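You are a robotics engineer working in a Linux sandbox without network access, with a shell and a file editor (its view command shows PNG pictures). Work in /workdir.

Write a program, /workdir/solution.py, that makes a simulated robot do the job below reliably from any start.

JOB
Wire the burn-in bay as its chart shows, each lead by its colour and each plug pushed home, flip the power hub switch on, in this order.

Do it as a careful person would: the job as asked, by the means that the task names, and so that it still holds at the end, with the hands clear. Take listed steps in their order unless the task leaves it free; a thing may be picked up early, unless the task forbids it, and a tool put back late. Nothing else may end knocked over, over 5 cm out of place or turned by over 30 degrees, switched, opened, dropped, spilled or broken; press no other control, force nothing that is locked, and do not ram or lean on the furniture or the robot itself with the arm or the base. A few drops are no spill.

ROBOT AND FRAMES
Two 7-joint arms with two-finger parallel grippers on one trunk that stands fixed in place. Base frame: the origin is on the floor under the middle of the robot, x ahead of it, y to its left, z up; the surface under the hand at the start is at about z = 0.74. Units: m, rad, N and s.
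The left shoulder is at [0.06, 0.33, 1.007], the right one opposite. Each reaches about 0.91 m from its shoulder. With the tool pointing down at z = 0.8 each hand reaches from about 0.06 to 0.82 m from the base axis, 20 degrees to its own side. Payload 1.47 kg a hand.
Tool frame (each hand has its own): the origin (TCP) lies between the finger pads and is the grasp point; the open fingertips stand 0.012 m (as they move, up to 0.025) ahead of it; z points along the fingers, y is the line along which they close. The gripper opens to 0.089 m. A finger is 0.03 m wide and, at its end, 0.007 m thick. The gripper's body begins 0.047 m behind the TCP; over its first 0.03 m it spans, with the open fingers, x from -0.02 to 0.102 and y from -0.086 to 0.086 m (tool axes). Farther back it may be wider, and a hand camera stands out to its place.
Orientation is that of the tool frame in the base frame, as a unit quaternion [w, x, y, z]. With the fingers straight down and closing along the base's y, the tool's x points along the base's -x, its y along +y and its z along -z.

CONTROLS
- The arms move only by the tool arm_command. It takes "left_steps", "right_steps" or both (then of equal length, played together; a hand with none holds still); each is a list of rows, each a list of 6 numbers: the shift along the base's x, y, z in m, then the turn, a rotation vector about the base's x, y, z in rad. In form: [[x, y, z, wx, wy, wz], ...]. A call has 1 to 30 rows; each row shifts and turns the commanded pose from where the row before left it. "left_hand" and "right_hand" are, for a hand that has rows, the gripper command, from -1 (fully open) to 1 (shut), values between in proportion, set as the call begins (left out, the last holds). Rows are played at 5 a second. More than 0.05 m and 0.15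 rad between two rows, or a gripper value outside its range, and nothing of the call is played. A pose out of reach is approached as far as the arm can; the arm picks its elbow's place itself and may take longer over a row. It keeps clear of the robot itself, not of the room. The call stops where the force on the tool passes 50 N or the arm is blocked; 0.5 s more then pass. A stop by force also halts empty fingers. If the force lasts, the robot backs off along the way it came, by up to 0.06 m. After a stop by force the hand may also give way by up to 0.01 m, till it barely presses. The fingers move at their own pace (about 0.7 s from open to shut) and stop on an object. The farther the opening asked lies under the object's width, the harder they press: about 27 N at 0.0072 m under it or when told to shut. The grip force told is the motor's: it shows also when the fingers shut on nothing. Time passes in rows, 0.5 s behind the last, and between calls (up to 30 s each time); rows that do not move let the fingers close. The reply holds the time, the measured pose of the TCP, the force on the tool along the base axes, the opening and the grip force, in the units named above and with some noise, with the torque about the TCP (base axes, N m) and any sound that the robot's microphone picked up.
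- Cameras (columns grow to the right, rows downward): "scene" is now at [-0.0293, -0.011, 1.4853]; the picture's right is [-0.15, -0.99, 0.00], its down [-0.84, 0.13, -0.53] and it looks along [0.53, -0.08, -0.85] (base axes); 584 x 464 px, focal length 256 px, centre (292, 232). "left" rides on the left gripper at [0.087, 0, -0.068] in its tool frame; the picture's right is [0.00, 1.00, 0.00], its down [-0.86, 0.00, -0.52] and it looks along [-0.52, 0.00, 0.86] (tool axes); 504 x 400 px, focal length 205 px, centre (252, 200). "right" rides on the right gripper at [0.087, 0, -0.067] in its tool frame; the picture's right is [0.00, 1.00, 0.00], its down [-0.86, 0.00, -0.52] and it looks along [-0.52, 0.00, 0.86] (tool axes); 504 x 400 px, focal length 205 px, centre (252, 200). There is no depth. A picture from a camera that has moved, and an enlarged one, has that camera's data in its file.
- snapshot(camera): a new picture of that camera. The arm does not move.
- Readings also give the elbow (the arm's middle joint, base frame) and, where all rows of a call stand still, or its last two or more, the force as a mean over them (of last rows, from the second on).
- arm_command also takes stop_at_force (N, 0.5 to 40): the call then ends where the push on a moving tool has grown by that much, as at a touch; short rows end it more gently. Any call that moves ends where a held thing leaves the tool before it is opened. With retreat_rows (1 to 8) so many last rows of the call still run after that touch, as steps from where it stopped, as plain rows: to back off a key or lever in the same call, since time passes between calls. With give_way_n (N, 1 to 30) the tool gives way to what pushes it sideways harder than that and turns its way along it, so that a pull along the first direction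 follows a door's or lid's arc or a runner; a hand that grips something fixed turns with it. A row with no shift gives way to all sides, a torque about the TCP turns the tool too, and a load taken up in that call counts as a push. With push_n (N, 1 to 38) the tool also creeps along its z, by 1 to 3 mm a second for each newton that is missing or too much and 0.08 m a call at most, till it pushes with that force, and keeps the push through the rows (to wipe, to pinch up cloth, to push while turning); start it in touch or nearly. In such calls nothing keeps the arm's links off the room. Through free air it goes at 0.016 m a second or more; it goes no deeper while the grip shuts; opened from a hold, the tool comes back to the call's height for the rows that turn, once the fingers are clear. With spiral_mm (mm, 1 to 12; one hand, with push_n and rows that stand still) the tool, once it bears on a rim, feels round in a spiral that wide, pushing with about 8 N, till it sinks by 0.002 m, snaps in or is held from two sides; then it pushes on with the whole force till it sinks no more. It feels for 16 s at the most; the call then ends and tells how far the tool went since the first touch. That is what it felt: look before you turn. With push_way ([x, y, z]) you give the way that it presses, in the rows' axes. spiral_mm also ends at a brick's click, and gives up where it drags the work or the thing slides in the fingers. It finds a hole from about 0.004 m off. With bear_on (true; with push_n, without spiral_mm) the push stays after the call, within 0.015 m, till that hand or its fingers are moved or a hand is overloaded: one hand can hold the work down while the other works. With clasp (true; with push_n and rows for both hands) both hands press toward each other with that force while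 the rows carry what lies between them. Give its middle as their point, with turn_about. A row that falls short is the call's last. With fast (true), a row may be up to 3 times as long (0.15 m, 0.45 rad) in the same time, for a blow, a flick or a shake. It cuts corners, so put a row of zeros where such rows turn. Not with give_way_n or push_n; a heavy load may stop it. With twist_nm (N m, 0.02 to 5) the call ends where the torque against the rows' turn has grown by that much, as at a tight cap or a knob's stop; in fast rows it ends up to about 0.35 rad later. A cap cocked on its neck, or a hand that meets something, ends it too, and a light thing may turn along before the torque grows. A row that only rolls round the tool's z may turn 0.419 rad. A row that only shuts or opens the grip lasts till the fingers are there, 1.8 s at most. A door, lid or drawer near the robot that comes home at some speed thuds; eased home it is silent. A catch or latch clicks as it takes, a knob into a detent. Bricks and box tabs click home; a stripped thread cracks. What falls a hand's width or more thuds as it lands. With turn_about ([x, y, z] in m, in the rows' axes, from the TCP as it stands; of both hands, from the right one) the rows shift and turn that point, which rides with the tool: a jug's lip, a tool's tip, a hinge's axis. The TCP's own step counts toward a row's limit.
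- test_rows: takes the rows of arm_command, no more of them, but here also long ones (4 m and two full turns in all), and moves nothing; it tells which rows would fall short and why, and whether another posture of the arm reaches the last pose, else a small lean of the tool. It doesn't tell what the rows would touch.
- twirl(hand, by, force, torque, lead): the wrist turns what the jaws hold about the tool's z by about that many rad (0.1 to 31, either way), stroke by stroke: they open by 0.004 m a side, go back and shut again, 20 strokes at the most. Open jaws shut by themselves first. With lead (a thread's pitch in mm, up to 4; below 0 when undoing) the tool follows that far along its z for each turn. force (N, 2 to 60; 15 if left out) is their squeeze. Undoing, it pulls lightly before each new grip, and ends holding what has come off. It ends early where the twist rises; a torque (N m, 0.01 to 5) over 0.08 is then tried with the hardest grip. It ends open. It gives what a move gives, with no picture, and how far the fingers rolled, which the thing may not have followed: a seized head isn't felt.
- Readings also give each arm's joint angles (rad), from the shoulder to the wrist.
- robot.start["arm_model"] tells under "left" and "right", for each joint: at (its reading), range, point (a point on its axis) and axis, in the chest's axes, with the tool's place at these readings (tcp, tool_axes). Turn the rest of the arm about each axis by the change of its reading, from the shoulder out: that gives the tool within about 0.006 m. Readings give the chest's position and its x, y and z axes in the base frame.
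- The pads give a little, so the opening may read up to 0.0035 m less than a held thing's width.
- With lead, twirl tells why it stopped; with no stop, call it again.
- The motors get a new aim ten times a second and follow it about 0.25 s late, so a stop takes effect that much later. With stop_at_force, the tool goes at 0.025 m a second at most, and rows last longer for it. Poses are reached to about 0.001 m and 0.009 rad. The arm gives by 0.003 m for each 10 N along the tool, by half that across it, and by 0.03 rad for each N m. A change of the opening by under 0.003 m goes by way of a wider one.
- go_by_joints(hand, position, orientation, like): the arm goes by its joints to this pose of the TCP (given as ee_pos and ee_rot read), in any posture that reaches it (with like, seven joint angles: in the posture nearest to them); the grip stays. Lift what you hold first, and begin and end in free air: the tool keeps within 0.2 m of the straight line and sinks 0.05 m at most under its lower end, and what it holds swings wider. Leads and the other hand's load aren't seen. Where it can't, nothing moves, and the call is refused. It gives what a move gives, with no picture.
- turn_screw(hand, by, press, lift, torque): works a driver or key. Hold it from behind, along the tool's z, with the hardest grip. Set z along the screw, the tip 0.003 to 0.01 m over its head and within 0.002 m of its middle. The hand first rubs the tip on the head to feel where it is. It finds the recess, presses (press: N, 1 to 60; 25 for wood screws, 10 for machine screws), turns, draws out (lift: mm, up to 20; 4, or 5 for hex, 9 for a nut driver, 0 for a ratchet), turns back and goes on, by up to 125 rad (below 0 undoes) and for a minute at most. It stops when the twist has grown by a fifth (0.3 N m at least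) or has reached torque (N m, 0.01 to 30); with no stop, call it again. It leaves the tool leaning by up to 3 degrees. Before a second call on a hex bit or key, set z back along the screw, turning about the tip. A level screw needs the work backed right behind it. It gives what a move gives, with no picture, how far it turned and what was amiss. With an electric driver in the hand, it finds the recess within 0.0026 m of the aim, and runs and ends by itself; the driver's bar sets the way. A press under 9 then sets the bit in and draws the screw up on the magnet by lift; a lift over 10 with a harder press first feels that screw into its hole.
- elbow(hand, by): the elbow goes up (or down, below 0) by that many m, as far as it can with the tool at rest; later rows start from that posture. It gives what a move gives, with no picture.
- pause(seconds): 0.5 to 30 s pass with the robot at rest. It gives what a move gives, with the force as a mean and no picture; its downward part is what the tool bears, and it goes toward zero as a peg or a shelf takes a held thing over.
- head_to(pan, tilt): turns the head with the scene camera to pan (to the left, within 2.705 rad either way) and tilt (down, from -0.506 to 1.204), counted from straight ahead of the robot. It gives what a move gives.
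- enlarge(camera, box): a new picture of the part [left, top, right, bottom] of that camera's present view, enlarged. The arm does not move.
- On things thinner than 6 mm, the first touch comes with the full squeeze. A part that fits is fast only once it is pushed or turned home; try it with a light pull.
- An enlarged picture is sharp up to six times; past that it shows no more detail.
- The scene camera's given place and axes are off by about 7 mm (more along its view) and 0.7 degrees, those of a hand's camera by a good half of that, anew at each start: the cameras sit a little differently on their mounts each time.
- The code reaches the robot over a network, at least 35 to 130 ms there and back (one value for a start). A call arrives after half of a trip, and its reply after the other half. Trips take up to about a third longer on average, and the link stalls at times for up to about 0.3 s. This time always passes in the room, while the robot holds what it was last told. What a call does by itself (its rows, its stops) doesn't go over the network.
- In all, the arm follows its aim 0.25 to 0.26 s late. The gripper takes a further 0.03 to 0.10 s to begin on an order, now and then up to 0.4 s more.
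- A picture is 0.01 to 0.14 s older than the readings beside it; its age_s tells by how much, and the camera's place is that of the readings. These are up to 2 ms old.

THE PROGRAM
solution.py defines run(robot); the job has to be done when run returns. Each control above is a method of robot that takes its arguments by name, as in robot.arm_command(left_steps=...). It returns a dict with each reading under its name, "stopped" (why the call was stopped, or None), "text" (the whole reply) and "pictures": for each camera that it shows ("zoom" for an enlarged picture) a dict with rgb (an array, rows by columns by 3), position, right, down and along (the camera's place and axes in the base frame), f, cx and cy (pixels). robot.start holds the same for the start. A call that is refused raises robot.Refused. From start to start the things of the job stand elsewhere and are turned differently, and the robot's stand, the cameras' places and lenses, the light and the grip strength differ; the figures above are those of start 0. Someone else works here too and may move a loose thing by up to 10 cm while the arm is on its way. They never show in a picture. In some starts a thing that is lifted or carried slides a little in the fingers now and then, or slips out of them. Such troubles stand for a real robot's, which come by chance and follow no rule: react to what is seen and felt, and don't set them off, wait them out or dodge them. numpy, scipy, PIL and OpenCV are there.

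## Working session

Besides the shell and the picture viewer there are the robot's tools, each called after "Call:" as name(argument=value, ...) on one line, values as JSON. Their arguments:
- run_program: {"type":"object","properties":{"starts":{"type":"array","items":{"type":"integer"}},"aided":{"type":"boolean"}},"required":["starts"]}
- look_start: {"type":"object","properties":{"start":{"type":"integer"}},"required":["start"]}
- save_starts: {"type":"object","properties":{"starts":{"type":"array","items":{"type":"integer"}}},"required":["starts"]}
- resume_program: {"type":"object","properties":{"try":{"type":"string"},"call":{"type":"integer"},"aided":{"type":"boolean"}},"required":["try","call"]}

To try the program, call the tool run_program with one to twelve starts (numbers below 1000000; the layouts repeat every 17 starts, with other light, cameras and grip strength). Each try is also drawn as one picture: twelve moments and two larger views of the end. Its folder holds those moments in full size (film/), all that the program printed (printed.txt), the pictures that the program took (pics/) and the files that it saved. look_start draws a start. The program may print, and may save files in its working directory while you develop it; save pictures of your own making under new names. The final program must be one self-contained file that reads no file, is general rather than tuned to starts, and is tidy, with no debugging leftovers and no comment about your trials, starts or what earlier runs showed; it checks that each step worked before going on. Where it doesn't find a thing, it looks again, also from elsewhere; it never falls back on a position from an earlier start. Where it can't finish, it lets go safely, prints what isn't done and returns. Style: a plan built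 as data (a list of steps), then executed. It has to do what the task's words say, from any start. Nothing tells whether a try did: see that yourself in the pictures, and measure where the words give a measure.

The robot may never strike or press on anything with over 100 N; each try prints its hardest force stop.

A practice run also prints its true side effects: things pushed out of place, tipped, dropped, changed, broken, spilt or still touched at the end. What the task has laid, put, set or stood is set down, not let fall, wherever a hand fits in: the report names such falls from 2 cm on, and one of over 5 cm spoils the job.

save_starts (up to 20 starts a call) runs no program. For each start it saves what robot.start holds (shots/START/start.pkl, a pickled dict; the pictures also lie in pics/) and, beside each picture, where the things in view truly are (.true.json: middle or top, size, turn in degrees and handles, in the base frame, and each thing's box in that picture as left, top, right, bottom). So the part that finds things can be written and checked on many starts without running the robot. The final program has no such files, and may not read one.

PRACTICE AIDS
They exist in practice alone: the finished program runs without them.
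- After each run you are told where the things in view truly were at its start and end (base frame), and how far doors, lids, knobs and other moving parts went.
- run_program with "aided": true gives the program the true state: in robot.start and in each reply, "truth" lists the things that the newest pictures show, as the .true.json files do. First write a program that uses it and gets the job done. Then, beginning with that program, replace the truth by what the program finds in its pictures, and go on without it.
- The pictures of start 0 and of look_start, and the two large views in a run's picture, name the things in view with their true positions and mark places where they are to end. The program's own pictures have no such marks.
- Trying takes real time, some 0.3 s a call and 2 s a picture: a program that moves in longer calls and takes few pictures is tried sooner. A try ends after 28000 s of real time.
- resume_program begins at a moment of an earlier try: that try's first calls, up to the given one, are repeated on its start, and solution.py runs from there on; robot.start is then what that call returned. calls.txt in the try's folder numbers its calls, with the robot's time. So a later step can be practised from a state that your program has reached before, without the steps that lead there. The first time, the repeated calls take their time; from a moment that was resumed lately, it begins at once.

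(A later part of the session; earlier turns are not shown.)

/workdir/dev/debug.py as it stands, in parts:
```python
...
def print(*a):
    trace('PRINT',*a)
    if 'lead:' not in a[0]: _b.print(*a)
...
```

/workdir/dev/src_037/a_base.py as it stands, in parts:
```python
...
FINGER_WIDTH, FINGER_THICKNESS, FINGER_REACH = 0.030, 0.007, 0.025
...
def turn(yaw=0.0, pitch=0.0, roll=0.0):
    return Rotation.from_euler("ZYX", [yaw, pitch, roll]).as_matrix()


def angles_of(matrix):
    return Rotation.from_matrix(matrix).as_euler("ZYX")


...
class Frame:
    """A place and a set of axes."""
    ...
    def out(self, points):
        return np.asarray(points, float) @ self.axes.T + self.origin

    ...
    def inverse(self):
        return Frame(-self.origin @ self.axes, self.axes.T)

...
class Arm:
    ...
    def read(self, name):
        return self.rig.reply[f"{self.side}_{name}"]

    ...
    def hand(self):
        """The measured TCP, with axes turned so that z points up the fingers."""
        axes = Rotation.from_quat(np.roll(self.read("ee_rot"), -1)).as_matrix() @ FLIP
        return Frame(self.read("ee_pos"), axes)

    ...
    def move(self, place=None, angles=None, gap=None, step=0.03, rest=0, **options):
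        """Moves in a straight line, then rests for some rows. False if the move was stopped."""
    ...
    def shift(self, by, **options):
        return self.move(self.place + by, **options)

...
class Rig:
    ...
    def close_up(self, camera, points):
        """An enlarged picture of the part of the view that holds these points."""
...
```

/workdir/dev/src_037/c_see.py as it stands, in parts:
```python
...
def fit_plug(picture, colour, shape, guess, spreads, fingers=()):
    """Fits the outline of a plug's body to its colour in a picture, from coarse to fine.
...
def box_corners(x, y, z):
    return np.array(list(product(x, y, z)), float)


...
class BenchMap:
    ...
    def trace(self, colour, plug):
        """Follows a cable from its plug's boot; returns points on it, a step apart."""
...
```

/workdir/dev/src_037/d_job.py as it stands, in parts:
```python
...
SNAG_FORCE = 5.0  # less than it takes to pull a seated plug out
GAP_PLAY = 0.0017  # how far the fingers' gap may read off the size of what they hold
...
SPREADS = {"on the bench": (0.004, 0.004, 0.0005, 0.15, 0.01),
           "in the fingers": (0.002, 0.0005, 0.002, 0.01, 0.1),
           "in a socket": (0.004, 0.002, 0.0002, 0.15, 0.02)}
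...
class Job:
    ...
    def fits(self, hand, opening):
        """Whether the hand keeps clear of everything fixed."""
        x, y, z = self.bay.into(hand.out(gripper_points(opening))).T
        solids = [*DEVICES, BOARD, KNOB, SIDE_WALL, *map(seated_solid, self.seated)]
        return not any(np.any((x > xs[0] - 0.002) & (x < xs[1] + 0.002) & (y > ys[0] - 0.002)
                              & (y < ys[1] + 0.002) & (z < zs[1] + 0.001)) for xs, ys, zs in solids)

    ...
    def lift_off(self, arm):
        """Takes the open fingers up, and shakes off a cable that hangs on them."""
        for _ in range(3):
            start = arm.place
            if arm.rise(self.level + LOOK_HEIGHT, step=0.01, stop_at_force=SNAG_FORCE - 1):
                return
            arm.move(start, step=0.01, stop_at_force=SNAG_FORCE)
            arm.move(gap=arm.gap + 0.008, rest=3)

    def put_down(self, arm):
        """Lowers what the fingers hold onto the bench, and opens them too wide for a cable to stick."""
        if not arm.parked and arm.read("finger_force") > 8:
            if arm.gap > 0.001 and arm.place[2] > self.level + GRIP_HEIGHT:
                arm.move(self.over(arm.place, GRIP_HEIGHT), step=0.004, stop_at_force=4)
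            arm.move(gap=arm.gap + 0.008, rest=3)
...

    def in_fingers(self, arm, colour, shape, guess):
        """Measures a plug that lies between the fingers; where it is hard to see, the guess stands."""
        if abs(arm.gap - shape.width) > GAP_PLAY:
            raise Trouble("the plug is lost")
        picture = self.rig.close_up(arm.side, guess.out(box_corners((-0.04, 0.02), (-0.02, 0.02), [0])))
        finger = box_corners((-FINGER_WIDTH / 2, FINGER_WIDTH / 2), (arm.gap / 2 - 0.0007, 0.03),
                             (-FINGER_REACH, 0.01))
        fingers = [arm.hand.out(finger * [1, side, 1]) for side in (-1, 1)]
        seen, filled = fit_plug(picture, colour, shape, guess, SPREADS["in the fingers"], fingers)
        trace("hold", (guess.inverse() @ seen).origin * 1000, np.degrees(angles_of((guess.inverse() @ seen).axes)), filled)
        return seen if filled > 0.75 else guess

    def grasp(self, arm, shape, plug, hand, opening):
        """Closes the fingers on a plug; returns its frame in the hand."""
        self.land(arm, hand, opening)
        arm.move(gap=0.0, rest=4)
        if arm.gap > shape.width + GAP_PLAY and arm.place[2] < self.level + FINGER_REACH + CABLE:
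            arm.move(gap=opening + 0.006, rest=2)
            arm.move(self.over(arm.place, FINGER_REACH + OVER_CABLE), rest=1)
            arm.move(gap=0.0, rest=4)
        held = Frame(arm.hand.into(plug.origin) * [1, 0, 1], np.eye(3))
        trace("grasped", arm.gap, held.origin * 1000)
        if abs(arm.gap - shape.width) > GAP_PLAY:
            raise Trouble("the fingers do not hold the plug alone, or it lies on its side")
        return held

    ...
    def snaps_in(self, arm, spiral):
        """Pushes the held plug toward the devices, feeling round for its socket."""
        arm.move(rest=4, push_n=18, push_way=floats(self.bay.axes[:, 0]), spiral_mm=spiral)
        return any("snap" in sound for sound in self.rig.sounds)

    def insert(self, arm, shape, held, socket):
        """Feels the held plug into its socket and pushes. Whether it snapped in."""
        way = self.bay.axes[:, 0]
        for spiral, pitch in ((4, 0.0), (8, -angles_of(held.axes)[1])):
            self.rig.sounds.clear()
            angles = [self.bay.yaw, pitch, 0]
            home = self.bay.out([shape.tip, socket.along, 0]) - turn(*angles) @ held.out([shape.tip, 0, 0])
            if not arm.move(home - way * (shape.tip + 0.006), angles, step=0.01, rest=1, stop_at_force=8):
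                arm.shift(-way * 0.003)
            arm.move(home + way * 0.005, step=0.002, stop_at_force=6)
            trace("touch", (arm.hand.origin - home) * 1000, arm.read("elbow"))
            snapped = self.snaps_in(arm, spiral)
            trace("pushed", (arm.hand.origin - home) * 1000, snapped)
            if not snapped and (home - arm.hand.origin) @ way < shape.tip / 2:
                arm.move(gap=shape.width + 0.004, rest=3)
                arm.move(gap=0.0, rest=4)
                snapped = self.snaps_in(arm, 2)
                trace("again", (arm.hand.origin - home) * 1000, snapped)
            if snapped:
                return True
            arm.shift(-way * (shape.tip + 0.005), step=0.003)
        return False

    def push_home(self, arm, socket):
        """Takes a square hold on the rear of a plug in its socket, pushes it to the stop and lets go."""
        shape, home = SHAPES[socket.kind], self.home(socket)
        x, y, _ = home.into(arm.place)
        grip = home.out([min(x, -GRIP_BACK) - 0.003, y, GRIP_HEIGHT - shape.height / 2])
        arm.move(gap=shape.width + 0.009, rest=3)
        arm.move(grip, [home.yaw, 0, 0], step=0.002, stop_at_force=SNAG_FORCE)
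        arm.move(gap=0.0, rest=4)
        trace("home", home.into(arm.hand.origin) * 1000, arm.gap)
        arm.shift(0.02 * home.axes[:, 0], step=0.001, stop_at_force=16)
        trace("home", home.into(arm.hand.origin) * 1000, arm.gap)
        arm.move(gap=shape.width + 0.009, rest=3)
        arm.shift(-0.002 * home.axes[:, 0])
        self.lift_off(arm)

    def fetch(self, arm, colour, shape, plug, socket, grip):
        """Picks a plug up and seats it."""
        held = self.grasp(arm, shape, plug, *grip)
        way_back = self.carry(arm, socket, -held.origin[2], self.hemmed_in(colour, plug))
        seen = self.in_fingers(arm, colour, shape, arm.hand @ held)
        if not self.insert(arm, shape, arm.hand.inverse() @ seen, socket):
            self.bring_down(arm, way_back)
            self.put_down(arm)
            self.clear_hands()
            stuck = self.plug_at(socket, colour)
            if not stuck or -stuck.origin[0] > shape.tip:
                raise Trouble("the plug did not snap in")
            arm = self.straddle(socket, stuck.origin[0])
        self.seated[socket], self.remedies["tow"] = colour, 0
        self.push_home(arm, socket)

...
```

View /workdir/dev/g.png

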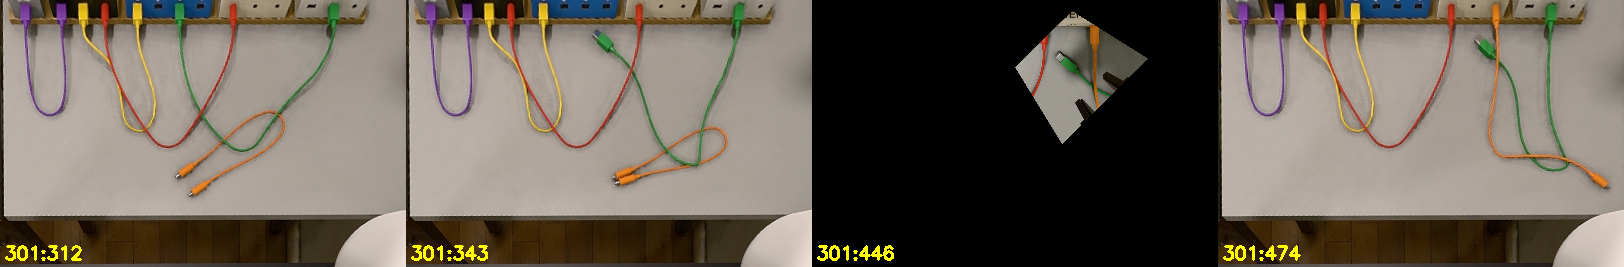

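```bash
cd /workdir; cat > dev/stat2.py <<'E'
import re,glob,numpy as np,sys
V=lambda s:np.array([float(v) for v in s.split()])
rows=[];tows={'True':[0,0,0],'False':[0,0,0]}
for run in sys.argv[1:]:
  for d in sorted(glob.glob(f'runs/{run}_start*')):
    L=open(d+'/trace.txt').read().splitlines();g=t=None
    for i,l in enumerate(L):
        m=re.search(r'\] tow \S+ (True|False)',l)
        if m:
            seg=[]
            for k in L[i+1:]:
                if re.search(r'\] (purple|yellow|green|red|orange) \d|check',k):break
                seg.append(k)
            s=' '.join(seg);tows[m.group(1)][0]+=1;tows[m.group(1)][1]+='stop 5.0' in s;tows[m.group(1)][2]+='stop 4.0' in s
            if 'stop 4.0' in s or 'pop' in s: print(d[5:],l[:100],s.count('stop 4.0'),'pop' in s)
        m=re.search(r'grasped \S+ \[(.*?)\]',l)
        if m:g=V(m.group(1));t=None
        m=re.search(r'true (\w+) plug \[.*?\] (\S+) (\S+) in hand \[(.*?)\]',l)
        if m and abs(V(m.group(4))[2])<40 and abs(V(m.group(4))[1])<4:t=(m.group(1),V(m.group(4)),float(m.group(3)))
        m=re.search(r'hold \[(.*?)\] \[(.*?)\] (\S+)',l)
        if m and t and g is not None:
            h=V(m.group(1));a=V(m.group(2));ok=next((k for k in L[i:i+6] if 'pushed' in k),'')
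            tip=11
            gz=g[2];fz=g[2]+h[2]-tip*np.sin(np.radians(a[1]))
            rows.append((d[5:],t[0],t[1][2]-gz,t[1][2]-fz,t[2],a[1],h[0],h[2],'True' in ok,float(m.group(3)),l.split()[0],t[1][0]-g[0]))
print(tows)
e=np.array([[r[2],r[3]] for r in rows]);print(len(rows),'guess/fit abs z err pct',np.percentile(abs(e),[50,90,97,99],axis=0).round(1).T)
for r in rows:
    if not r[8] or abs(r[2])>3 or abs(r[3])>4: print(r[0],r[10],r[1],'gz %.1f fz %.1f tilt %d | fit pitch %.0f dx %.1f dz %.1f fill %.2f truedx %.1f'%(*r[2:8],r[9],r[11]),r[8])
E
python dev/stat2.py 023 027 029 033 037
```

```text
027_start63 [324 719s] tow 0.126 False [-0.192  0.028 -0.036] -50.1864 right [-0.26  -0.16  -0.036] -50.1864 0 True
027_start66 [172 408s] tow 0.218 False [-0.03  -0.249 -0.036] 77.084 right [-0.28  -0.07  -0.036] 77.084 3 False
033_start131 [153 316s] tow 0.234 False [-0.022 -0.263 -0.036] 73.3276 right [-0.26   0.05  -0.036] 73.3276 3 False
037_start162 [264 671s] tow 0.054 True [-0.143  0.132 -0.036] -67.7864 left [-0.14   0.26  -0.036] -67.7864 0 True
037_start284 [377 856s] tow 0.126 False [-0.193  0.027 -0.036] -50.2618 right [-0.26  -0.16  -0.036] -50.2618 1 True
037_start301 [315 683s] tow 0.126 False [-0.192  0.025 -0.036] -50.3811 right [-0.26  -0.16  -0.036] -50.3811 3 True
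037_start301 [446 1025s] tow 0.114 False [-0.132 -0.089 -0.036] 66.33 right [-0.18  -0.19  -0.036] 66.33 3 True
{'True': [134, 7, 0], 'False': [87, 9, 5]}
614 guess/fit abs z err pct [[0.3 0.8 1.3 2.9]
 [0.6 2.  4.4 6.5]]
023_start36 [289 red gz 1.3 fz 2.2 tilt 83 | fit pitch 7 dx -0.2 dz 0.3 fill 1.00 truedx 0.8 False
023_start43 [140 yellow gz 0.4 fz -4.3 tilt 90 | fit pitch -9 dx -2.4 dz 3.0 fill 0.99 truedx -0.1 True
023_start43 [237 red gz -0.4 fz -4.7 tilt 90 | fit pitch -11 dx 0.2 dz 2.1 fill 0.98 truedx -0.1 True
023_start49 [121 purple gz 5.0 fz 5.1 tilt 93 | fit pitch 1 dx 0.1 dz 0.1 fill 1.00 truedx 5.0 True
027_start53 [289 red gz 1.1 fz 3.2 tilt 83 | fit pitch 6 dx 0.7 dz -0.8 fill 0.98 truedx 2.0 False
027_start58 [262 green gz 12.8 fz 5.8 tilt 102 | fit pitch -9 dx -4.5 dz 5.2 fill 0.98 truedx -16.8 False
027_start61 [166 green gz -0.1 fz -4.4 tilt 90 | fit pitch -10 dx -1.6 dz 2.4 fill 0.99 truedx 0.5 True
027_start61 [192 green gz -0.2 fz -5.9 tilt 90 | fit pitch -12 dx -2.0 dz 3.4 fill 0.99 truedx 0.2 True
027_start61 [255 red gz 3.7 fz 6.3 tilt 75 | fit pitch 13 dx 1.6 dz -0.2 fill 1.00 truedx 1.9 False
027_start63 [705 green gz 4.0 fz 2.4 tilt 90 | fit pitch -0 dx -1.4 dz 1.6 fill 0.94 truedx -24.0 False
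029_start69 [295 orange gz 1.6 fz 3.4 tilt 83 | fit pitch 7 dx 0.2 dz -0.4 fill 0.99 truedx -27.2 False
029_start69 [771 orange gz 1.8 fz 8.8 tilt 81 | fit pitch 13 dx 8.8 dz -4.5 fill 1.00 truedx -16.1 False
029_start77 [140 yellow gz 0.1 fz -5.8 tilt 90 | fit pitch -12 dx -2.4 dz 3.6 fill 0.99 truedx -0.9 True
029_start78 [255 red gz 3.5 fz 6.6 tilt 74 | fit pitch 14 dx 2.1 dz -0.4 fill 1.00 truedx 2.2 False
033_start105 [117 yellow gz -2.9 fz -7.2 tilt 104 | fit pitch -16 dx 1.3 dz 1.2 fill 1.00 truedx 1.3 True
033_start148 [601 green gz 0.2 fz 4.9 tilt 90 | fit pitch 3 dx 5.1 dz -4.2 fill 1.00 truedx -16.8 True
033_start148 [884 purple gz 4.7 fz -0.1 tilt 90 | fit pitch -4 dx -1.6 dz 4.1 fill 0.96 truedx -25.9 False
037_start162 [140 yellow gz 0.4 fz -5.6 tilt 90 | fit pitch -12 dx -2.8 dz 3.7 fill 0.99 truedx 0.1 False
037_start162 [192 yellow gz 0.6 fz -7.1 tilt 90 | fit pitch -15 dx -3.1 dz 5.0 fill 0.99 truedx -0.6 False
037_start162 [244 yellow gz -0.1 fz -9.2 tilt 90 | fit pitch -17 dx -3.7 dz 5.9 fill 0.99 truedx -0.8 False
037_start162 [409 green gz 0.1 fz -5.2 tilt 90 | fit pitch -12 dx -1.8 dz 3.1 fill 0.99 truedx 1.1 False
037_start162 [464 green gz 0.0 fz -6.1 tilt 90 | fit pitch -13 dx -2.2 dz 3.7 fill 0.99 truedx 0.8 True
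037_start166 [192 green gz 0.5 fz -5.4 tilt 90 | fit pitch -11 dx -2.5 dz 3.7 fill 0.99 truedx 0.2 False
037_start166 [247 green gz 0.1 fz -7.6 tilt 90 | fit pitch -15 dx -3.1 dz 4.9 fill 0.99 truedx 0.6 False
037_start284 [140 yellow gz -0.1 fz -9.1 tilt 90 | fit pitch -17 dx -3.3 dz 5.8 fill 1.00 truedx -0.5 False
```

```bash
cd /workdir; python - <<'E'
p='dev/src/d_job.py';s=open(p).read()
def rep(a,b):
    global s
    assert s.count(a)==1,(s.count(a),a);s=s.replace(a,b)
rep('''        """Takes the open fingers up, and shakes off a cable that hangs on them."""
        for _ in range(3):
''','''        """Takes the open fingers up. A cable that clings to them is given slack, toward its socket."""
        for _ in range(4):
''')
rep('''            arm.move(gap=arm.gap + 0.008, rest=3)

    def put_down''','''            arm.move(gap=arm.gap + 0.008, rest=3)
            nearer = Frame(arm.place + 0.04 * self.bay.axes[:, 0], arm.hand.axes)
            if self.fits(nearer, arm.gap):
                trace("slack")
                arm.move(nearer.origin, step=0.01, stop_at_force=SNAG_FORCE)

    def put_down''')
i=s.index('    def in_fingers(');j=s.index('    def grasp(')
s=s[:i]+'''    def in_fingers(self, arm, colour, shape, held):
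        """Measures the frame of a plug in the hand; where it is hard to see, the expected one stands."""
        guess = arm.hand @ held
        picture = self.rig.close_up(arm.side, guess.out(box_corners((-0.04, 0.02), (-0.02, 0.02), [0])))
        finger = box_corners((-FINGER_WIDTH / 2, FINGER_WIDTH / 2), (arm.gap / 2 - 0.0007, 0.03),
                             (-FINGER_REACH, 0.01))
        fingers = [arm.hand.out(finger * [1, side, 1]) for side in (-1, 1)]
        seen, filled = fit_plug(picture, colour, shape, guess, SPREADS["in the fingers"], fingers)
        trace("hold", (guess.inverse() @ seen).origin * 1000, np.degrees(angles_of((guess.inverse() @ seen).axes)), filled)
        return arm.hand.inverse() @ seen if filled > 0.75 else held

'''+s[j:]
i=s.index('    def insert(');j=s.index('    def push_home(')
s=s[:i]+'''    def insert(self, arm, shape, held, socket, spiral):
        """Feels the held plug into its socket and pushes. If it does not snap in, it is drawn back."""
        if abs(arm.gap - shape.width) > GAP_PLAY:
            return False
        way, angles = self.bay.axes[:, 0], [self.bay.yaw, -angles_of(held.axes)[1], 0]
        home = self.bay.out([shape.tip, socket.along, 0]) - turn(*angles) @ held.out([shape.tip, 0, 0])
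        self.rig.sounds.clear()
        if not arm.move(home - way * (shape.tip + 0.006), angles, step=0.01, rest=1, stop_at_force=8):
            arm.shift(-way * 0.003)
        arm.move(home + way * 0.005, step=0.002, stop_at_force=6)
        trace("touch", (arm.hand.origin - home) * 1000, arm.read("elbow"))
        snapped = self.snaps_in(arm, spiral)
        trace("pushed", (arm.hand.origin - home) * 1000, snapped)
        if not snapped and (home - arm.hand.origin) @ way < shape.tip / 2:
            arm.move(gap=shape.width + 0.004, rest=3)
            arm.move(gap=0.0, rest=4)
            snapped = self.snaps_in(arm, 2)
            trace("again", (arm.hand.origin - home) * 1000, snapped)
        if not snapped:
            arm.shift(-way * (shape.tip + 0.005), step=0.003)
        return snapped

'''+s[j:]
rep('''        """Picks a plug up and seats it."""
''','''        """Picks a plug up and seats it. After a miss, it looks how the plug sits in the fingers."""
''')
rep('''        seen = self.in_fingers(arm, colour, shape, arm.hand @ held)
        if not self.insert(arm, shape, arm.hand.inverse() @ seen, socket):
''','''        snapped = self.insert(arm, shape, held, socket, 4)
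        if not snapped and arm.move(*way_back[0], step=0.01, rest=2, stop_at_force=SNAG_FORCE):
            snapped = self.insert(arm, shape, self.in_fingers(arm, colour, shape, held), socket, 8)
        if not snapped:
''')
open(p,'w').write(s)
E
sh dev/build.sh; awk 'length>110 && !/trace\(/{print FILENAME": "FNR}' dev/src/*.py; rm -rf dev/src_038; cp -r dev/src dev/src_038
```

```text
(no output)
```

Call:
run_program(starts=[162,166,284,301,318,335,171,172,180,49,45,75], aided=true)

```text
start 162: the program ran to its end; ended at 732 s after 365 calls; force stops 0; side effects: none; picture: runs/038_start162/film.png
truly, at the start (base frame, m): purple usb lead middle [0.529, 0.117, 0.742]; purple plug middle [0.542, 0.021, 0.744], turned -160.0 degrees; purple plug middle [0.58, 0.035, 0.744], turned -160.0 degrees; yellow network lead middle [0.387, 0.002, 0.743]; yellow plug middle [0.377, -0.116, 0.746], turned -175.0 degrees; yellow plug middle [0.417, -0.113, 0.746], turned -175.0 degrees; green network lead middle [0.562, -0.213, 0.743]; green plug middle [0.575, -0.066, 0.746], turned -13.0 degrees; green plug middle [0.614, -0.075, 0.746], turned -13.0 degrees; red power lead middle [0.347, 0.13, 0.743]; red plug middle [0.33, -0.004, 0.746], turned -179.0 degrees; red plug middle [0.37, -0.004, 0.746], turned -179.0 degrees; orange power lead middle [0.408, -0.316, 0.743]; orange plug middle [0.348, -0.216, 0.746], turned 21.0 degrees; orange plug middle [0.386, -0.202, 0.746], turned 21.0 degrees; power hub switch middle [0.697, -0.222, 0.813], slid to 0.0 (shut 0.0, open 0.016)
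truly, at the end (base frame, m): purple usb lead middle [0.538, 0.131, 0.765]; purple plug middle [0.63, 0.101, 0.779], turned -90.0 degrees; purple plug middle [0.63, 0.162, 0.778], turned -90.0 degrees; yellow network lead middle [0.519, 0.022, 0.76]; yellow plug middle [0.632, -0.028, 0.778], turned -92.0 degrees; yellow plug middle [0.632, 0.064, 0.778], turned -90.0 degrees; green network lead middle [0.526, -0.233, 0.759]; green plug middle [0.632, -0.364, 0.778], turned -90.0 degrees; green plug middle [0.632, -0.1, 0.778], turned -90.0 degrees; red power lead middle [0.523, -0.091, 0.762]; red plug middle [0.631, 0.027, 0.778], turned -90.0 degrees; red plug middle [0.631, -0.192, 0.779], turned -91.0 degrees; orange power lead middle [0.52, -0.336, 0.761]; orange plug middle [0.631, -0.268, 0.779], turned -90.0 degrees; orange plug middle [0.63, -0.401, 0.778], turned -90.0 degrees; power hub switch middle [0.697, -0.238, 0.813], slid to 0.016 (shut 0.0, open 0.016)
truly, parts that move: power hub switch slides from 0 (shut) to 16 (open) mm: 0 at the start, 0 to 16 on the way, 16 at the end
The bay is wired and the power hub is on.

start 166: the program ran to its end; ended at 654 s after 319 calls; force stops 0; side effects: none; picture: runs/038_start166/film.png
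truly, at the start (base frame, m): purple usb lead middle [0.503, 0.127, 0.742]; purple plug middle [0.528, 0.034, 0.744], turned -153.0 degrees; purple plug middle [0.564, 0.052, 0.744], turned -153.0 degrees; yellow network lead middle [0.518, 0.004, 0.743]; yellow plug middle [0.553, -0.044, 0.746], turned 153.0 degrees; yellow plug middle [0.589, -0.062, 0.746], turned 153.0 degrees; green network lead middle [0.499, -0.286, 0.743]; green plug middle [0.531, -0.142, 0.746], turned -20.0 degrees; green plug middle [0.569, -0.156, 0.746], turned -20.0 degrees; red power lead middle [0.303, 0.167, 0.736]; red plug middle [0.332, 0.034, 0.746], turned -157.0 degrees; red plug middle [0.369, 0.05, 0.746], turned -157.0 degrees; orange power lead middle [0.331, -0.168, 0.743]; orange plug middle [0.341, -0.052, 0.746], turned -15.0 degrees; orange plug middle [0.38, -0.062, 0.746], turned -15.0 degrees; power hub switch middle [0.697, -0.172, 0.813], slid to 0.0 (shut 0.0, open 0.016)
truly, at the end (base frame, m): purple usb lead middle [0.538, 0.182, 0.765]; purple plug middle [0.63, 0.151, 0.779], turned -90.0 degrees; purple plug middle [0.63, 0.212, 0.778], turned -90.0 degrees; yellow network lead middle [0.592, 0.0, 0.761]; yellow plug middle [0.633, 0.022, 0.778], turned -90.0 degrees; yellow plug middle [0.632, 0.114, 0.778], turned -90.0 degrees; green network lead middle [0.502, -0.183, 0.756]; green plug middle [0.632, -0.05, 0.778], turned -90.0 degrees; green plug middle [0.632, -0.314, 0.778], turned -90.0 degrees; red power lead middle [0.507, -0.031, 0.76]; red plug middle [0.63, -0.142, 0.779], turned -90.0 degrees; red plug middle [0.631, 0.077, 0.778], turned -90.0 degrees; orange power lead middle [0.52, -0.286, 0.761]; orange plug middle [0.63,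 -0.218, 0.779], turned -89.0 degrees; orange plug middle [0.631, -0.351, 0.778], turned -90.0 degrees; power hub switch middle [0.697, -0.188, 0.813], slid to 0.016 (shut 0.0, open 0.016)
truly, parts that move: power hub switch slides from 0 (shut) to 16 (open) mm: 0 at the start, 0 to 16 on the way, 16 at the end
The bay is wired and the power hub is on.

start 284: the program ran to its end; ended at 780 s after 374 calls; force stops 0; side effects: none; picture: runs/038_start284/film.png
truly, at the start (base frame, m): purple usb lead middle [0.532, 0.099, 0.742]; purple plug middle [0.468, 0.027, 0.745], turned 150.0 degrees; purple plug middle [0.503, 0.007, 0.744], turned 150.0 degrees; yellow network lead middle [0.426, 0.037, 0.743]; yellow plug middle [0.449, -0.063, 0.746], turned 177.0 degrees; yellow plug middle [0.489, -0.065, 0.746], turned 177.0 degrees; green network lead middle [0.557, -0.367, 0.742]; green plug middle [0.538, -0.231, 0.746], turned 19.0 degrees; green plug middle [0.576, -0.218, 0.746], turned 19.0 degrees; red power lead middle [0.275, 0.161, 0.742]; red plug middle [0.295, 0.027, 0.746], turned -163.0 degrees; red plug middle [0.333, 0.038, 0.746], turned -163.0 degrees; orange power lead middle [0.378, -0.167, 0.743]; orange plug middle [0.296, -0.085, 0.746], turned 35.0 degrees; orange plug middle [0.329, -0.062, 0.746], turned 35.0 degrees; power hub switch middle [0.647, -0.172, 0.813], slid to 0.0 (shut 0.0, open 0.016)
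truly, at the end (base frame, m): purple usb lead middle [0.489, 0.182, 0.761]; purple plug middle [0.581, 0.151, 0.778], turned -90.0 degrees; purple plug middle [0.58, 0.212, 0.779], turned -90.0 degrees; yellow network lead middle [0.477, 0.039, 0.76]; yellow plug middle [0.583, 0.022, 0.778], turned -90.0 degrees; yellow plug middle [0.582, 0.114, 0.778], turned -90.0 degrees; green network lead middle [0.494, -0.218, 0.766]; green plug middle [0.582, -0.05, 0.778], turned -89.0 degrees; green plug middle [0.582, -0.314, 0.778], turned -90.0 degrees; red power lead middle [0.457, -0.033, 0.759]; red plug middle [0.581, -0.142, 0.778], turned -90.0 degrees; red plug middle [0.581, 0.077, 0.778], turned -90.0 degrees; orange power lead middle [0.545, -0.296, 0.757]; orange plug middle [0.58, -0.351, 0.779], turned -90.0 degrees; orange plug middle [0.581, -0.218, 0.779], turned -91.0 degrees; power hub switch middle [0.647, -0.188, 0.813], slid to 0.016 (shut 0.0, open 0.016)
truly, parts that move: power hub switch slides from 0 (shut) to 16 (open) mm: 0 at the start, 0 to 16 on the way, 16 at the end
The bay is wired and the power hub is on.

start 301: the program ran to its end; ended at 726 s after 360 calls; force stops 0; side effects: none; picture: runs/038_start301/film.png
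truly, at the start (base frame, m): purple usb lead middle [0.532, 0.099, 0.742]; purple plug middle [0.468, 0.027, 0.745], turned 150.0 degrees; purple plug middle [0.503, 0.007, 0.744], turned 150.0 degrees; yellow network lead middle [0.426, 0.037, 0.743]; yellow plug middle [0.449, -0.063, 0.746], turned 177.0 degrees; yellow plug middle [0.489, -0.065, 0.746], turned 177.0 degrees; green network lead middle [0.557, -0.367, 0.742]; green plug middle [0.538, -0.231, 0.746], turned 19.0 degrees; green plug middle [0.576, -0.218, 0.746], turned 19.0 degrees; red power lead middle [0.275, 0.161, 0.742]; red plug middle [0.295, 0.027, 0.746], turned -163.0 degrees; red plug middle [0.333, 0.038, 0.746], turned -163.0 degrees; orange power lead middle [0.378, -0.167, 0.743]; orange plug middle [0.296, -0.085, 0.746], turned 35.0 degrees; orange plug middle [0.329, -0.062, 0.746], turned 35.0 degrees; power hub switch middle [0.647, -0.172, 0.813], slid to 0.0 (shut 0.0, open 0.016)
truly, at the end (base frame, m): purple usb lead middle [0.489, 0.181, 0.761]; purple plug middle [0.58, 0.151, 0.778], turned -90.0 degrees; purple plug middle [0.581, 0.212, 0.778], turned -90.0 degrees; yellow network lead middle [0.477, 0.039, 0.76]; yellow plug middle [0.582, 0.022, 0.778], turned -90.0 degrees; yellow plug middle [0.582, 0.114, 0.778], turned -90.0 degrees; green network lead middle [0.453, -0.187, 0.762]; green plug middle [0.581, -0.052, 0.778], turned -84.0 degrees; green plug middle [0.582, -0.314, 0.778], turned -90.0 degrees; red power lead middle [0.456, -0.032, 0.76]; red plug middle [0.58, -0.142, 0.779], turned -90.0 degrees; red plug middle [0.581, 0.077, 0.778], turned -90.0 degrees; orange power lead middle [0.47, -0.286, 0.761]; orange plug middle [0.581,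 -0.218, 0.778], turned -90.0 degrees; orange plug middle [0.58, -0.351, 0.779], turned -90.0 degrees; power hub switch middle [0.647, -0.188, 0.813], slid to 0.016 (shut 0.0, open 0.016)
truly, parts that move: power hub switch slides from 0 (shut) to 16 (open) mm: 0 at the start, 0 to 16 on the way, 16 at the end
The bay is wired and the power hub is on.

start 318: the program ran to its end; ended at 966 s after 493 calls; force stops 0; side effects: none; picture: runs/038_start318/film.png
truly, at the start (base frame, m): purple usb lead middle [0.532, 0.099, 0.742]; purple plug middle [0.468, 0.027, 0.745], turned 150.0 degrees; purple plug middle [0.503, 0.007, 0.744], turned 150.0 degrees; yellow network lead middle [0.426, 0.037, 0.743]; yellow plug middle [0.449, -0.063, 0.746], turned 177.0 degrees; yellow plug middle [0.489, -0.065, 0.746], turned 177.0 degrees; green network lead middle [0.557, -0.367, 0.742]; green plug middle [0.538, -0.231, 0.746], turned 19.0 degrees; green plug middle [0.576, -0.218, 0.746], turned 19.0 degrees; red power lead middle [0.275, 0.161, 0.742]; red plug middle [0.295, 0.027, 0.746], turned -163.0 degrees; red plug middle [0.333, 0.038, 0.746], turned -163.0 degrees; orange power lead middle [0.378, -0.167, 0.743]; orange plug middle [0.296, -0.085, 0.746], turned 35.0 degrees; orange plug middle [0.329, -0.062, 0.746], turned 35.0 degrees; power hub switch middle [0.647, -0.172, 0.813], slid to 0.0 (shut 0.0, open 0.016)
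truly, at the end (base frame, m): purple usb lead middle [0.489, 0.181, 0.761]; purple plug middle [0.58, 0.151, 0.779], turned -90.0 degrees; purple plug middle [0.58, 0.212, 0.778], turned -90.0 degrees; yellow network lead middle [0.478, 0.037, 0.76]; yellow plug middle [0.583, 0.022, 0.778], turned -90.0 degrees; yellow plug middle [0.583, 0.114, 0.778], turned -90.0 degrees; green network lead middle [0.454, -0.193, 0.761]; green plug middle [0.582, -0.314, 0.778], turned 90.0 degrees; green plug middle [0.582, -0.05, 0.778], turned 90.0 degrees; red power lead middle [0.457, -0.034, 0.758]; red plug middle [0.581, -0.142, 0.778], turned -90.0 degrees; red plug middle [0.581, 0.077, 0.778], turned -90.0 degrees; orange power lead middle [0.486, -0.287, 0.761]; orange plug middle [0.581, -0.351, 0.778], turned -90.0 degrees; orange plug middle [0.581, -0.218, 0.778], turned -90.0 degrees; power hub switch middle [0.647, -0.188, 0.813], slid to 0.016 (shut 0.0, open 0.016)
truly, parts that move: power hub switch slides from 0 (shut) to 16 (open) mm: 0 at the start, 0 to 16 on the way, 16 at the end
The bay is wired and the power hub is on.

start 335: the program ran to its end; ended at 898 s after 447 calls; force stops 0; side effects: none; picture: runs/038_start335/film.png
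truly, at the start (base frame, m): purple usb lead middle [0.532, 0.099, 0.742]; purple plug middle [0.468, 0.027, 0.745], turned 150.0 degrees; purple plug middle [0.503, 0.007, 0.744], turned 150.0 degrees; yellow network lead middle [0.426, 0.037, 0.743]; yellow plug middle [0.449, -0.063, 0.746], turned 177.0 degrees; yellow plug middle [0.489, -0.065, 0.746], turned 177.0 degrees; green network lead middle [0.557, -0.367, 0.742]; green plug middle [0.538, -0.231, 0.746], turned 19.0 degrees; green plug middle [0.576, -0.218, 0.746], turned 19.0 degrees; red power lead middle [0.275, 0.161, 0.742]; red plug middle [0.295, 0.027, 0.746], turned -163.0 degrees; red plug middle [0.333, 0.038, 0.746], turned -163.0 degrees; orange power lead middle [0.378, -0.167, 0.743]; orange plug middle [0.296, -0.085, 0.746], turned 35.0 degrees; orange plug middle [0.329, -0.062, 0.746], turned 35.0 degrees; power hub switch middle [0.647, -0.172, 0.813], slid to 0.0 (shut 0.0, open 0.016)
truly, at the end (base frame, m): purple usb lead middle [0.489, 0.181, 0.761]; purple plug middle [0.581, 0.151, 0.778], turned -90.0 degrees; purple plug middle [0.58, 0.212, 0.778], turned -90.0 degrees; yellow network lead middle [0.477, 0.039, 0.76]; yellow plug middle [0.582, 0.022, 0.778], turned -90.0 degrees; yellow plug middle [0.583, 0.114, 0.778], turned -90.0 degrees; green network lead middle [0.453, -0.176, 0.756]; green plug middle [0.583, -0.05, 0.778], turned -90.0 degrees; green plug middle [0.582, -0.313, 0.778], turned -93.0 degrees; red power lead middle [0.457, -0.033, 0.758]; red plug middle [0.581, -0.142, 0.778], turned -90.0 degrees; red plug middle [0.581, 0.077, 0.778], turned -90.0 degrees; orange power lead middle [0.471, -0.284, 0.763]; orange plug middle [0.581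, -0.351, 0.778], turned 90.0 degrees; orange plug middle [0.581, -0.218, 0.778], turned 90.0 degrees; power hub switch middle [0.647, -0.188, 0.813], slid to 0.016 (shut 0.0, open 0.016)
truly, parts that move: power hub switch slides from 0 (shut) to 16 (open) mm: 0 at the start, 0 to 16 on the way, 16 at the end
The bay is wired and the power hub is on.

start 171: the program ran to its end; ended at 622 s after 317 calls; force stops 0; side effects: none; picture: runs/038_start171/film.png
truly, at the start (base frame, m): purple usb lead middle [0.462, 0.147, 0.742]; purple plug middle [0.461, 0.05, 0.744], turned -168.0 degrees; purple plug middle [0.5, 0.059, 0.744], turned -168.0 degrees; yellow network lead middle [0.372, -0.003, 0.743]; yellow plug middle [0.353, -0.119, 0.746], turned -179.0 degrees; yellow plug middle [0.393, -0.118, 0.746], turned -179.0 degrees; green network lead middle [0.44, -0.333, 0.743]; green plug middle [0.442, -0.186, 0.746], turned -6.0 degrees; green plug middle [0.48, -0.191, 0.746], turned -8.0 degrees; red power lead middle [0.351, 0.092, 0.744]; red plug middle [0.295, -0.035, 0.746], turned 165.0 degrees; red plug middle [0.336, -0.039, 0.747], turned 162.0 degrees; orange power lead middle [0.396, -0.331, 0.744]; orange plug middle [0.358, -0.216, 0.746], turned 10.0 degrees; orange plug middle [0.391, -0.222, 0.746], turned 15.0 degrees; power hub switch middle [0.647, -0.172, 0.813], slid to 0.0 (shut 0.0, open 0.016)
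truly, at the end (base frame, m): purple usb lead middle [0.488, 0.182, 0.765]; purple plug middle [0.58, 0.151, 0.779], turned -90.0 degrees; purple plug middle [0.58, 0.212, 0.778], turned -90.0 degrees; yellow network lead middle [0.469, 0.069, 0.76]; yellow plug middle [0.582, 0.022, 0.778], turned -90.0 degrees; yellow plug middle [0.582, 0.114, 0.778], turned -90.0 degrees; green network lead middle [0.482, -0.22, 0.761]; green plug middle [0.582, -0.05, 0.778], turned -90.0 degrees; green plug middle [0.582, -0.314, 0.778], turned -90.0 degrees; red power lead middle [0.456, -0.032, 0.76]; red plug middle [0.581, -0.142, 0.778], turned -90.0 degrees; red plug middle [0.581, 0.077, 0.778], turned -90.0 degrees; orange power lead middle [0.47, -0.28, 0.762]; orange plug middle [0.58, -0.218, 0.779], turned -90.0 degrees; orange plug middle [0.581, -0.351, 0.778], turned -90.0 degrees; power hub switch middle [0.647, -0.188, 0.813], slid to 0.016 (shut 0.0, open 0.016)
truly, parts that move: power hub switch slides from 0 (shut) to 16 (open) mm: 0 at the start, 0 to 16 on the way, 16 at the end
The bay is wired and the power hub is on.

start 172: the program ran to its end; ended at 672 s after 343 calls; force stops 0; side effects: none; picture: runs/038_start172/film.png
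truly, at the start (base frame, m): purple usb lead middle [0.476, 0.026, 0.742]; purple plug middle [0.448, -0.066, 0.744], turned 175.0 degrees; purple plug middle [0.487, -0.069, 0.744], turned 175.0 degrees; yellow network lead middle [0.332, 0.056, 0.744]; yellow plug middle [0.347, -0.06, 0.746], turned -163.0 degrees; yellow plug middle [0.386, -0.049, 0.746], turned -163.0 degrees; green network lead middle [0.402, -0.369, 0.743]; green plug middle [0.436, -0.225, 0.746], turned -21.0 degrees; green plug middle [0.473, -0.24, 0.746], turned -21.0 degrees; red power lead middle [0.295, 0.11, 0.743]; red plug middle [0.258, -0.021, 0.746], turned 173.0 degrees; red plug middle [0.29, -0.024, 0.746], turned 173.0 degrees; orange power lead middle [0.306, -0.307, 0.743]; orange plug middle [0.26, -0.2, 0.746], turned 13.0 degrees; orange plug middle [0.299, -0.191, 0.746], turned 13.0 degrees; power hub switch middle [0.597, -0.222, 0.813], slid to 0.0 (shut 0.0, open 0.016)
truly, at the end (base frame, m): purple usb lead middle [0.438, 0.132, 0.764]; purple plug middle [0.53, 0.101, 0.778], turned -90.0 degrees; purple plug middle [0.53, 0.162, 0.778], turned -90.0 degrees; yellow network lead middle [0.424, -0.007, 0.761]; yellow plug middle [0.532, -0.028, 0.778], turned -90.0 degrees; yellow plug middle [0.532, 0.064, 0.778], turned -90.0 degrees; green network lead middle [0.402, -0.232, 0.755]; green plug middle [0.532, -0.1, 0.778], turned -90.0 degrees; green plug middle [0.532, -0.364, 0.778], turned -90.0 degrees; red power lead middle [0.427, -0.077, 0.764]; red plug middle [0.53, 0.027, 0.779], turned -90.0 degrees; red plug middle [0.531, -0.192, 0.779], turned -91.0 degrees; orange power lead middle [0.434, -0.335, 0.763]; orange plug middle [0.531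, -0.401, 0.779], turned -90.0 degrees; orange plug middle [0.531, -0.268, 0.779], turned -90.0 degrees; power hub switch middle [0.597, -0.238, 0.813], slid to 0.016 (shut 0.0, open 0.016)
truly, parts that move: power hub switch slides from 0 (shut) to 16 (open) mm: 0 at the start, 0 to 16 on the way, 16 at the end
The bay is wired and the power hub is on.

start 180: the program ran to its end; ended at 642 s after 323 calls; force stops 0; side effects: none; picture: runs/038_start180/film.png
truly, at the start (base frame, m): purple usb lead middle [0.497, 0.091, 0.742]; purple plug middle [0.477, -0.003, 0.744], turned -180.0 degrees; purple plug middle [0.517, -0.003, 0.744], turned 180.0 degrees; yellow network lead middle [0.301, 0.183, 0.744]; yellow plug middle [0.342, 0.069, 0.746], turned -148.0 degrees; yellow plug middle [0.377, 0.095, 0.746], turned -151.0 degrees; green network lead middle [0.384, -0.257, 0.743]; green plug middle [0.411, -0.112, 0.746], turned -18.0 degrees; green plug middle [0.449, -0.125, 0.746], turned -18.0 degrees; red power lead middle [0.332, 0.179, 0.743]; red plug middle [0.243, 0.083, 0.746], turned 148.0 degrees; red plug middle [0.277, 0.049, 0.746], turned 150.0 degrees; orange power lead middle [0.281, -0.347, 0.743]; orange plug middle [0.286, -0.231, 0.746], turned -12.0 degrees; orange plug middle [0.325, -0.239, 0.746], turned -12.0 degrees; power hub switch middle [0.597, -0.172, 0.813], slid to 0.0 (shut 0.0, open 0.016)
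truly, at the end (base frame, m): purple usb lead middle [0.446, 0.185, 0.763]; purple plug middle [0.53, 0.212, 0.778], turned -90.0 degrees; purple plug middle [0.53, 0.151, 0.779], turned -90.0 degrees; yellow network lead middle [0.427, 0.035, 0.761]; yellow plug middle [0.532, 0.022, 0.778], turned -90.0 degrees; yellow plug middle [0.532, 0.114, 0.778], turned -90.0 degrees; green network lead middle [0.402, -0.185, 0.755]; green plug middle [0.532, -0.05, 0.778], turned -90.0 degrees; green plug middle [0.532, -0.314, 0.778], turned -90.0 degrees; red power lead middle [0.422, -0.019, 0.762]; red plug middle [0.531, 0.077, 0.778], turned -90.0 degrees; red plug middle [0.531, -0.142, 0.779], turned -90.0 degrees; orange power lead middle [0.42, -0.286, 0.76]; orange plug middle [0.531, -0.218, 0.778], turned -90.0 degrees; orange plug middle [0.531, -0.351, 0.778], turned -90.0 degrees; power hub switch middle [0.597, -0.188, 0.813], slid to 0.016 (shut 0.0, open 0.016)
truly, parts that move: power hub switch slides from 0 (shut) to 16 (open) mm: 0 at the start, 0 to 16 on the way, 16 at the end
The bay is wired and the power hub is on.

start 49: the program ran to its end; ended at 1020 s after 482 calls; force stops 0; side effects: none; picture: runs/038_start49/film.png
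truly, at the start (base frame, m): purple usb lead middle [0.517, 0.179, 0.742]; purple plug middle [0.472, 0.103, 0.744], turned 146.0 degrees; purple plug middle [0.505, 0.08, 0.744], turned 146.0 degrees; yellow network lead middle [0.433, 0.089, 0.743]; yellow plug middle [0.385, -0.009, 0.746], turned 147.0 degrees; yellow plug middle [0.418, -0.031, 0.746], turned 147.0 degrees; green network lead middle [0.504, -0.369, 0.743]; green plug middle [0.491, -0.244, 0.746], turned 33.0 degrees; green plug middle [0.524, -0.223, 0.746], turned 33.0 degrees; red power lead middle [0.278, 0.19, 0.743]; red plug middle [0.254, 0.056, 0.746], turned 178.0 degrees; red plug middle [0.294, 0.055, 0.746], turned 178.0 degrees; orange power lead middle [0.296, -0.192, 0.743]; orange plug middle [0.256, -0.083, 0.746], turned 10.0 degrees; orange plug middle [0.296, -0.076, 0.746], turned 10.0 degrees; power hub switch middle [0.597, -0.172, 0.813], slid to 0.0 (shut 0.0, open 0.016)
truly, at the end (base frame, m): purple usb lead middle [0.441, 0.166, 0.762]; purple plug middle [0.531, 0.151, 0.778], turned -90.0 degrees; purple plug middle [0.53, 0.212, 0.778], turned -90.0 degrees; yellow network lead middle [0.501, 0.078, 0.772]; yellow plug middle [0.533, 0.022, 0.778], turned 90.0 degrees; yellow plug middle [0.532, 0.114, 0.778], turned -90.0 degrees; green network lead middle [0.406, -0.163, 0.755]; green plug middle [0.532, -0.05, 0.778], turned -90.0 degrees; green plug middle [0.532, -0.314, 0.778], turned -90.0 degrees; red power lead middle [0.407, -0.031, 0.757]; red plug middle [0.531, -0.142, 0.778], turned -90.0 degrees; red plug middle [0.531, 0.077, 0.778], turned -90.0 degrees; orange power lead middle [0.434, -0.286, 0.762]; orange plug middle [0.531, -0.351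, 0.778], turned -90.0 degrees; orange plug middle [0.531, -0.218, 0.778], turned -90.0 degrees; power hub switch middle [0.597, -0.188, 0.813], slid to 0.016 (shut 0.0, open 0.016)
truly, parts that move: power hub switch slides from 0 (shut) to 16 (open) mm: 0 at the start, 0 to 16 on the way, 16 at the end
The bay is wired and the power hub is on.

start 45: the program ran to its end; ended at 730 s after 367 calls; force stops 0; side effects: none; picture: runs/038_start45/film.png
truly, at the start (base frame, m): purple usb lead middle [0.462, 0.062, 0.742]; purple plug middle [0.46, -0.036, 0.744], turned -162.0 degrees; purple plug middle [0.498, -0.024, 0.744], turned -163.0 degrees; yellow network lead middle [0.415, 0.153, 0.743]; yellow plug middle [0.38, 0.041, 0.746], turned 172.0 degrees; yellow plug middle [0.419, 0.035, 0.746], turned 172.0 degrees; green network lead middle [0.518, -0.372, 0.743]; green plug middle [0.476, -0.231, 0.746], turned 9.0 degrees; green plug middle [0.516, -0.224, 0.746], turned 9.0 degrees; red power lead middle [0.288, 0.139, 0.743]; red plug middle [0.299, 0.004, 0.746], turned -167.0 degrees; red plug middle [0.338, 0.013, 0.746], turned -167.0 degrees; orange power lead middle [0.322, -0.241, 0.743]; orange plug middle [0.33, -0.125, 0.746], turned -14.0 degrees; orange plug middle [0.368, -0.135, 0.746], turned -14.0 degrees; power hub switch middle [0.647, -0.172, 0.813], slid to 0.0 (shut 0.0, open 0.016)
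truly, at the end (base frame, m): purple usb lead middle [0.489, 0.191, 0.764]; purple plug middle [0.58, 0.151, 0.778], turned -90.0 degrees; purple plug middle [0.58, 0.212, 0.778], turned -90.0 degrees; yellow network lead middle [0.469, 0.07, 0.76]; yellow plug middle [0.582, 0.022, 0.778], turned -90.0 degrees; yellow plug middle [0.582, 0.114, 0.778], turned -90.0 degrees; green network lead middle [0.452, -0.185, 0.756]; green plug middle [0.582, -0.05, 0.778], turned -90.0 degrees; green plug middle [0.582, -0.314, 0.778], turned -90.0 degrees; red power lead middle [0.457, -0.031, 0.76]; red plug middle [0.581, -0.142, 0.779], turned -90.0 degrees; red plug middle [0.581, 0.077, 0.778], turned -90.0 degrees; orange power lead middle [0.47, -0.286, 0.761]; orange plug middle [0.581, -0.218, 0.779], turned -89.0 degrees; orange plug middle [0.581, -0.351, 0.778], turned -90.0 degrees; power hub switch middle [0.647, -0.188, 0.813], slid to 0.016 (shut 0.0, open 0.016)
truly, parts that move: power hub switch slides from 0 (shut) to 16 (open) mm: 0 at the start, 0 to 16 on the way, 16 at the end
The bay is wired and the power hub is on.

start 75: the program ran to its end; ended at 864 s after 434 calls; force stops 0; side effects: none; picture: runs/038_start75/film.png
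truly, at the start (base frame, m): purple usb lead middle [0.489, -0.002, 0.743]; purple plug middle [0.488, -0.082, 0.744], turned 168.0 degrees; purple plug middle [0.527, -0.091, 0.744], turned 168.0 degrees; yellow network lead middle [0.439, 0.066, 0.743]; yellow plug middle [0.41, -0.048, 0.746], turned 176.0 degrees; yellow plug middle [0.45, -0.051, 0.746], turned 175.0 degrees; green network lead middle [0.425, -0.313, 0.743]; green plug middle [0.494, -0.182, 0.746], turned -35.0 degrees; green plug middle [0.526, -0.205, 0.746], turned -35.0 degrees; red power lead middle [0.307, 0.096, 0.743]; red plug middle [0.254, -0.029, 0.746], turned 165.0 degrees; red plug middle [0.293, -0.039, 0.746], turned 165.0 degrees; orange power lead middle [0.262, -0.296, 0.743]; orange plug middle [0.296, -0.186, 0.746], turned -27.0 degrees; orange plug middle [0.332, -0.204, 0.746], turned -27.0 degrees; power hub switch middle [0.597, -0.172, 0.813], slid to 0.0 (shut 0.0, open 0.016)
truly, at the end (base frame, m): purple usb lead middle [0.455, 0.182, 0.761]; purple plug middle [0.53, 0.212, 0.778], turned -90.0 degrees; purple plug middle [0.53, 0.151, 0.778], turned -90.0 degrees; yellow network lead middle [0.43, 0.103, 0.76]; yellow plug middle [0.532, 0.022, 0.778], turned -90.0 degrees; yellow plug middle [0.532, 0.114, 0.778], turned -90.0 degrees; green network lead middle [0.427, -0.181, 0.761]; green plug middle [0.532, -0.05, 0.778], turned 90.0 degrees; green plug middle [0.532, -0.314, 0.778], turned 89.0 degrees; red power lead middle [0.407, -0.031, 0.76]; red plug middle [0.531, -0.142, 0.779], turned -90.0 degrees; red plug middle [0.531, 0.077, 0.778], turned -90.0 degrees; orange power lead middle [0.421, -0.285, 0.762]; orange plug middle [0.531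, -0.218, 0.778], turned -90.0 degrees; orange plug middle [0.531, -0.351, 0.778], turned -90.0 degrees; power hub switch middle [0.597, -0.188, 0.813], slid to 0.016 (shut 0.0, open 0.016)
truly, parts that move: power hub switch slides from 0 (shut) to 16 (open) mm: 0 at the start, 0 to 16 on the way, 16 at the end
The bay is wired and the power hub is on.
```

```bash
cd /workdir; grep "leant\|ELBOW\|STOPPED\|pop\|thud\|draw out\|slack\|hold \[" runs/038_*/trace.txt | cut -c10-150 | head -20; cat runs/038_*/trace.txt | grep PRINT | cut -d']' -f2 | sort | uniq -c | sort -rn; cat runs/038_*/trace.txt | grep -c "pushed.*True";  cat runs/038_*/trace.txt | grep -c "pushed.*False"; grep "check network switch 3\|check white computer NET" runs/038_start301/trace.txt runs/038_start335/trace.txt | cut -c1-140; grep "switch 3" -A16 runs/038_start301/trace.txt | grep "pushed\|home" | head -4
```

```text
start335/trace.txt:[326 721s] slack
start49/trace.txt:[156 341s] hold [-0.615 -0.282 -0.048] [-0.101  0.164 -0.   ] 0.0
     12  PRINT green lead: the hand cannot get at the plug
     12  PRINT The bay is wired and the power hub is on.
      2  PRINT yellow lead: the hand cannot get at the plug
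      2  PRINT red lead: the hand cannot get at the plug
      2  PRINT orange lead: the hand cannot get at the plug
      2  PRINT green lead: the fingers came down on something
      1  PRINT yellow lead: the plug did not snap in
      1  PRINT purple lead: the fingers do not hold the cable alone
      1  PRINT green lead: the fingers do not hold the cable alone
118
3
runs/038_start301/trace.txt:[346 743s] check white computer NET [ 0.741 -0.121 -0.385] 0.2802 0.9835
runs/038_start301/trace.txt:[347 744s] check network switch 3 [-1.01  -0.724 -0.166] 5.5916 0.9916
runs/038_start335/trace.txt:[411 902s] check white computer NET [ 0.104  0.102 -0.383] -3.0085 0.9815
runs/038_start335/trace.txt:[412 903s] check network switch 3 [-2.414 -1.021 -0.167] 7.5603 0.9888
runs/038_start335/trace.txt:[433 928s] check white computer NET [ 0.066  0.101 -0.386] -3.038 0.9802
runs/038_start335/trace.txt:[434 929s] check network switch 3 [ 0.063  0.242 -0.339] 0.0142 0.9926
[232 498s] pushed [-10.856   0.966   0.472] True
[235 501s] home [-32.373   0.445  19.801] 0.0152
[236 503s] home [-32.073   0.545  19.301] 0.0152
[257 551s] pushed [ 2.11  -0.533  0.768] True
```

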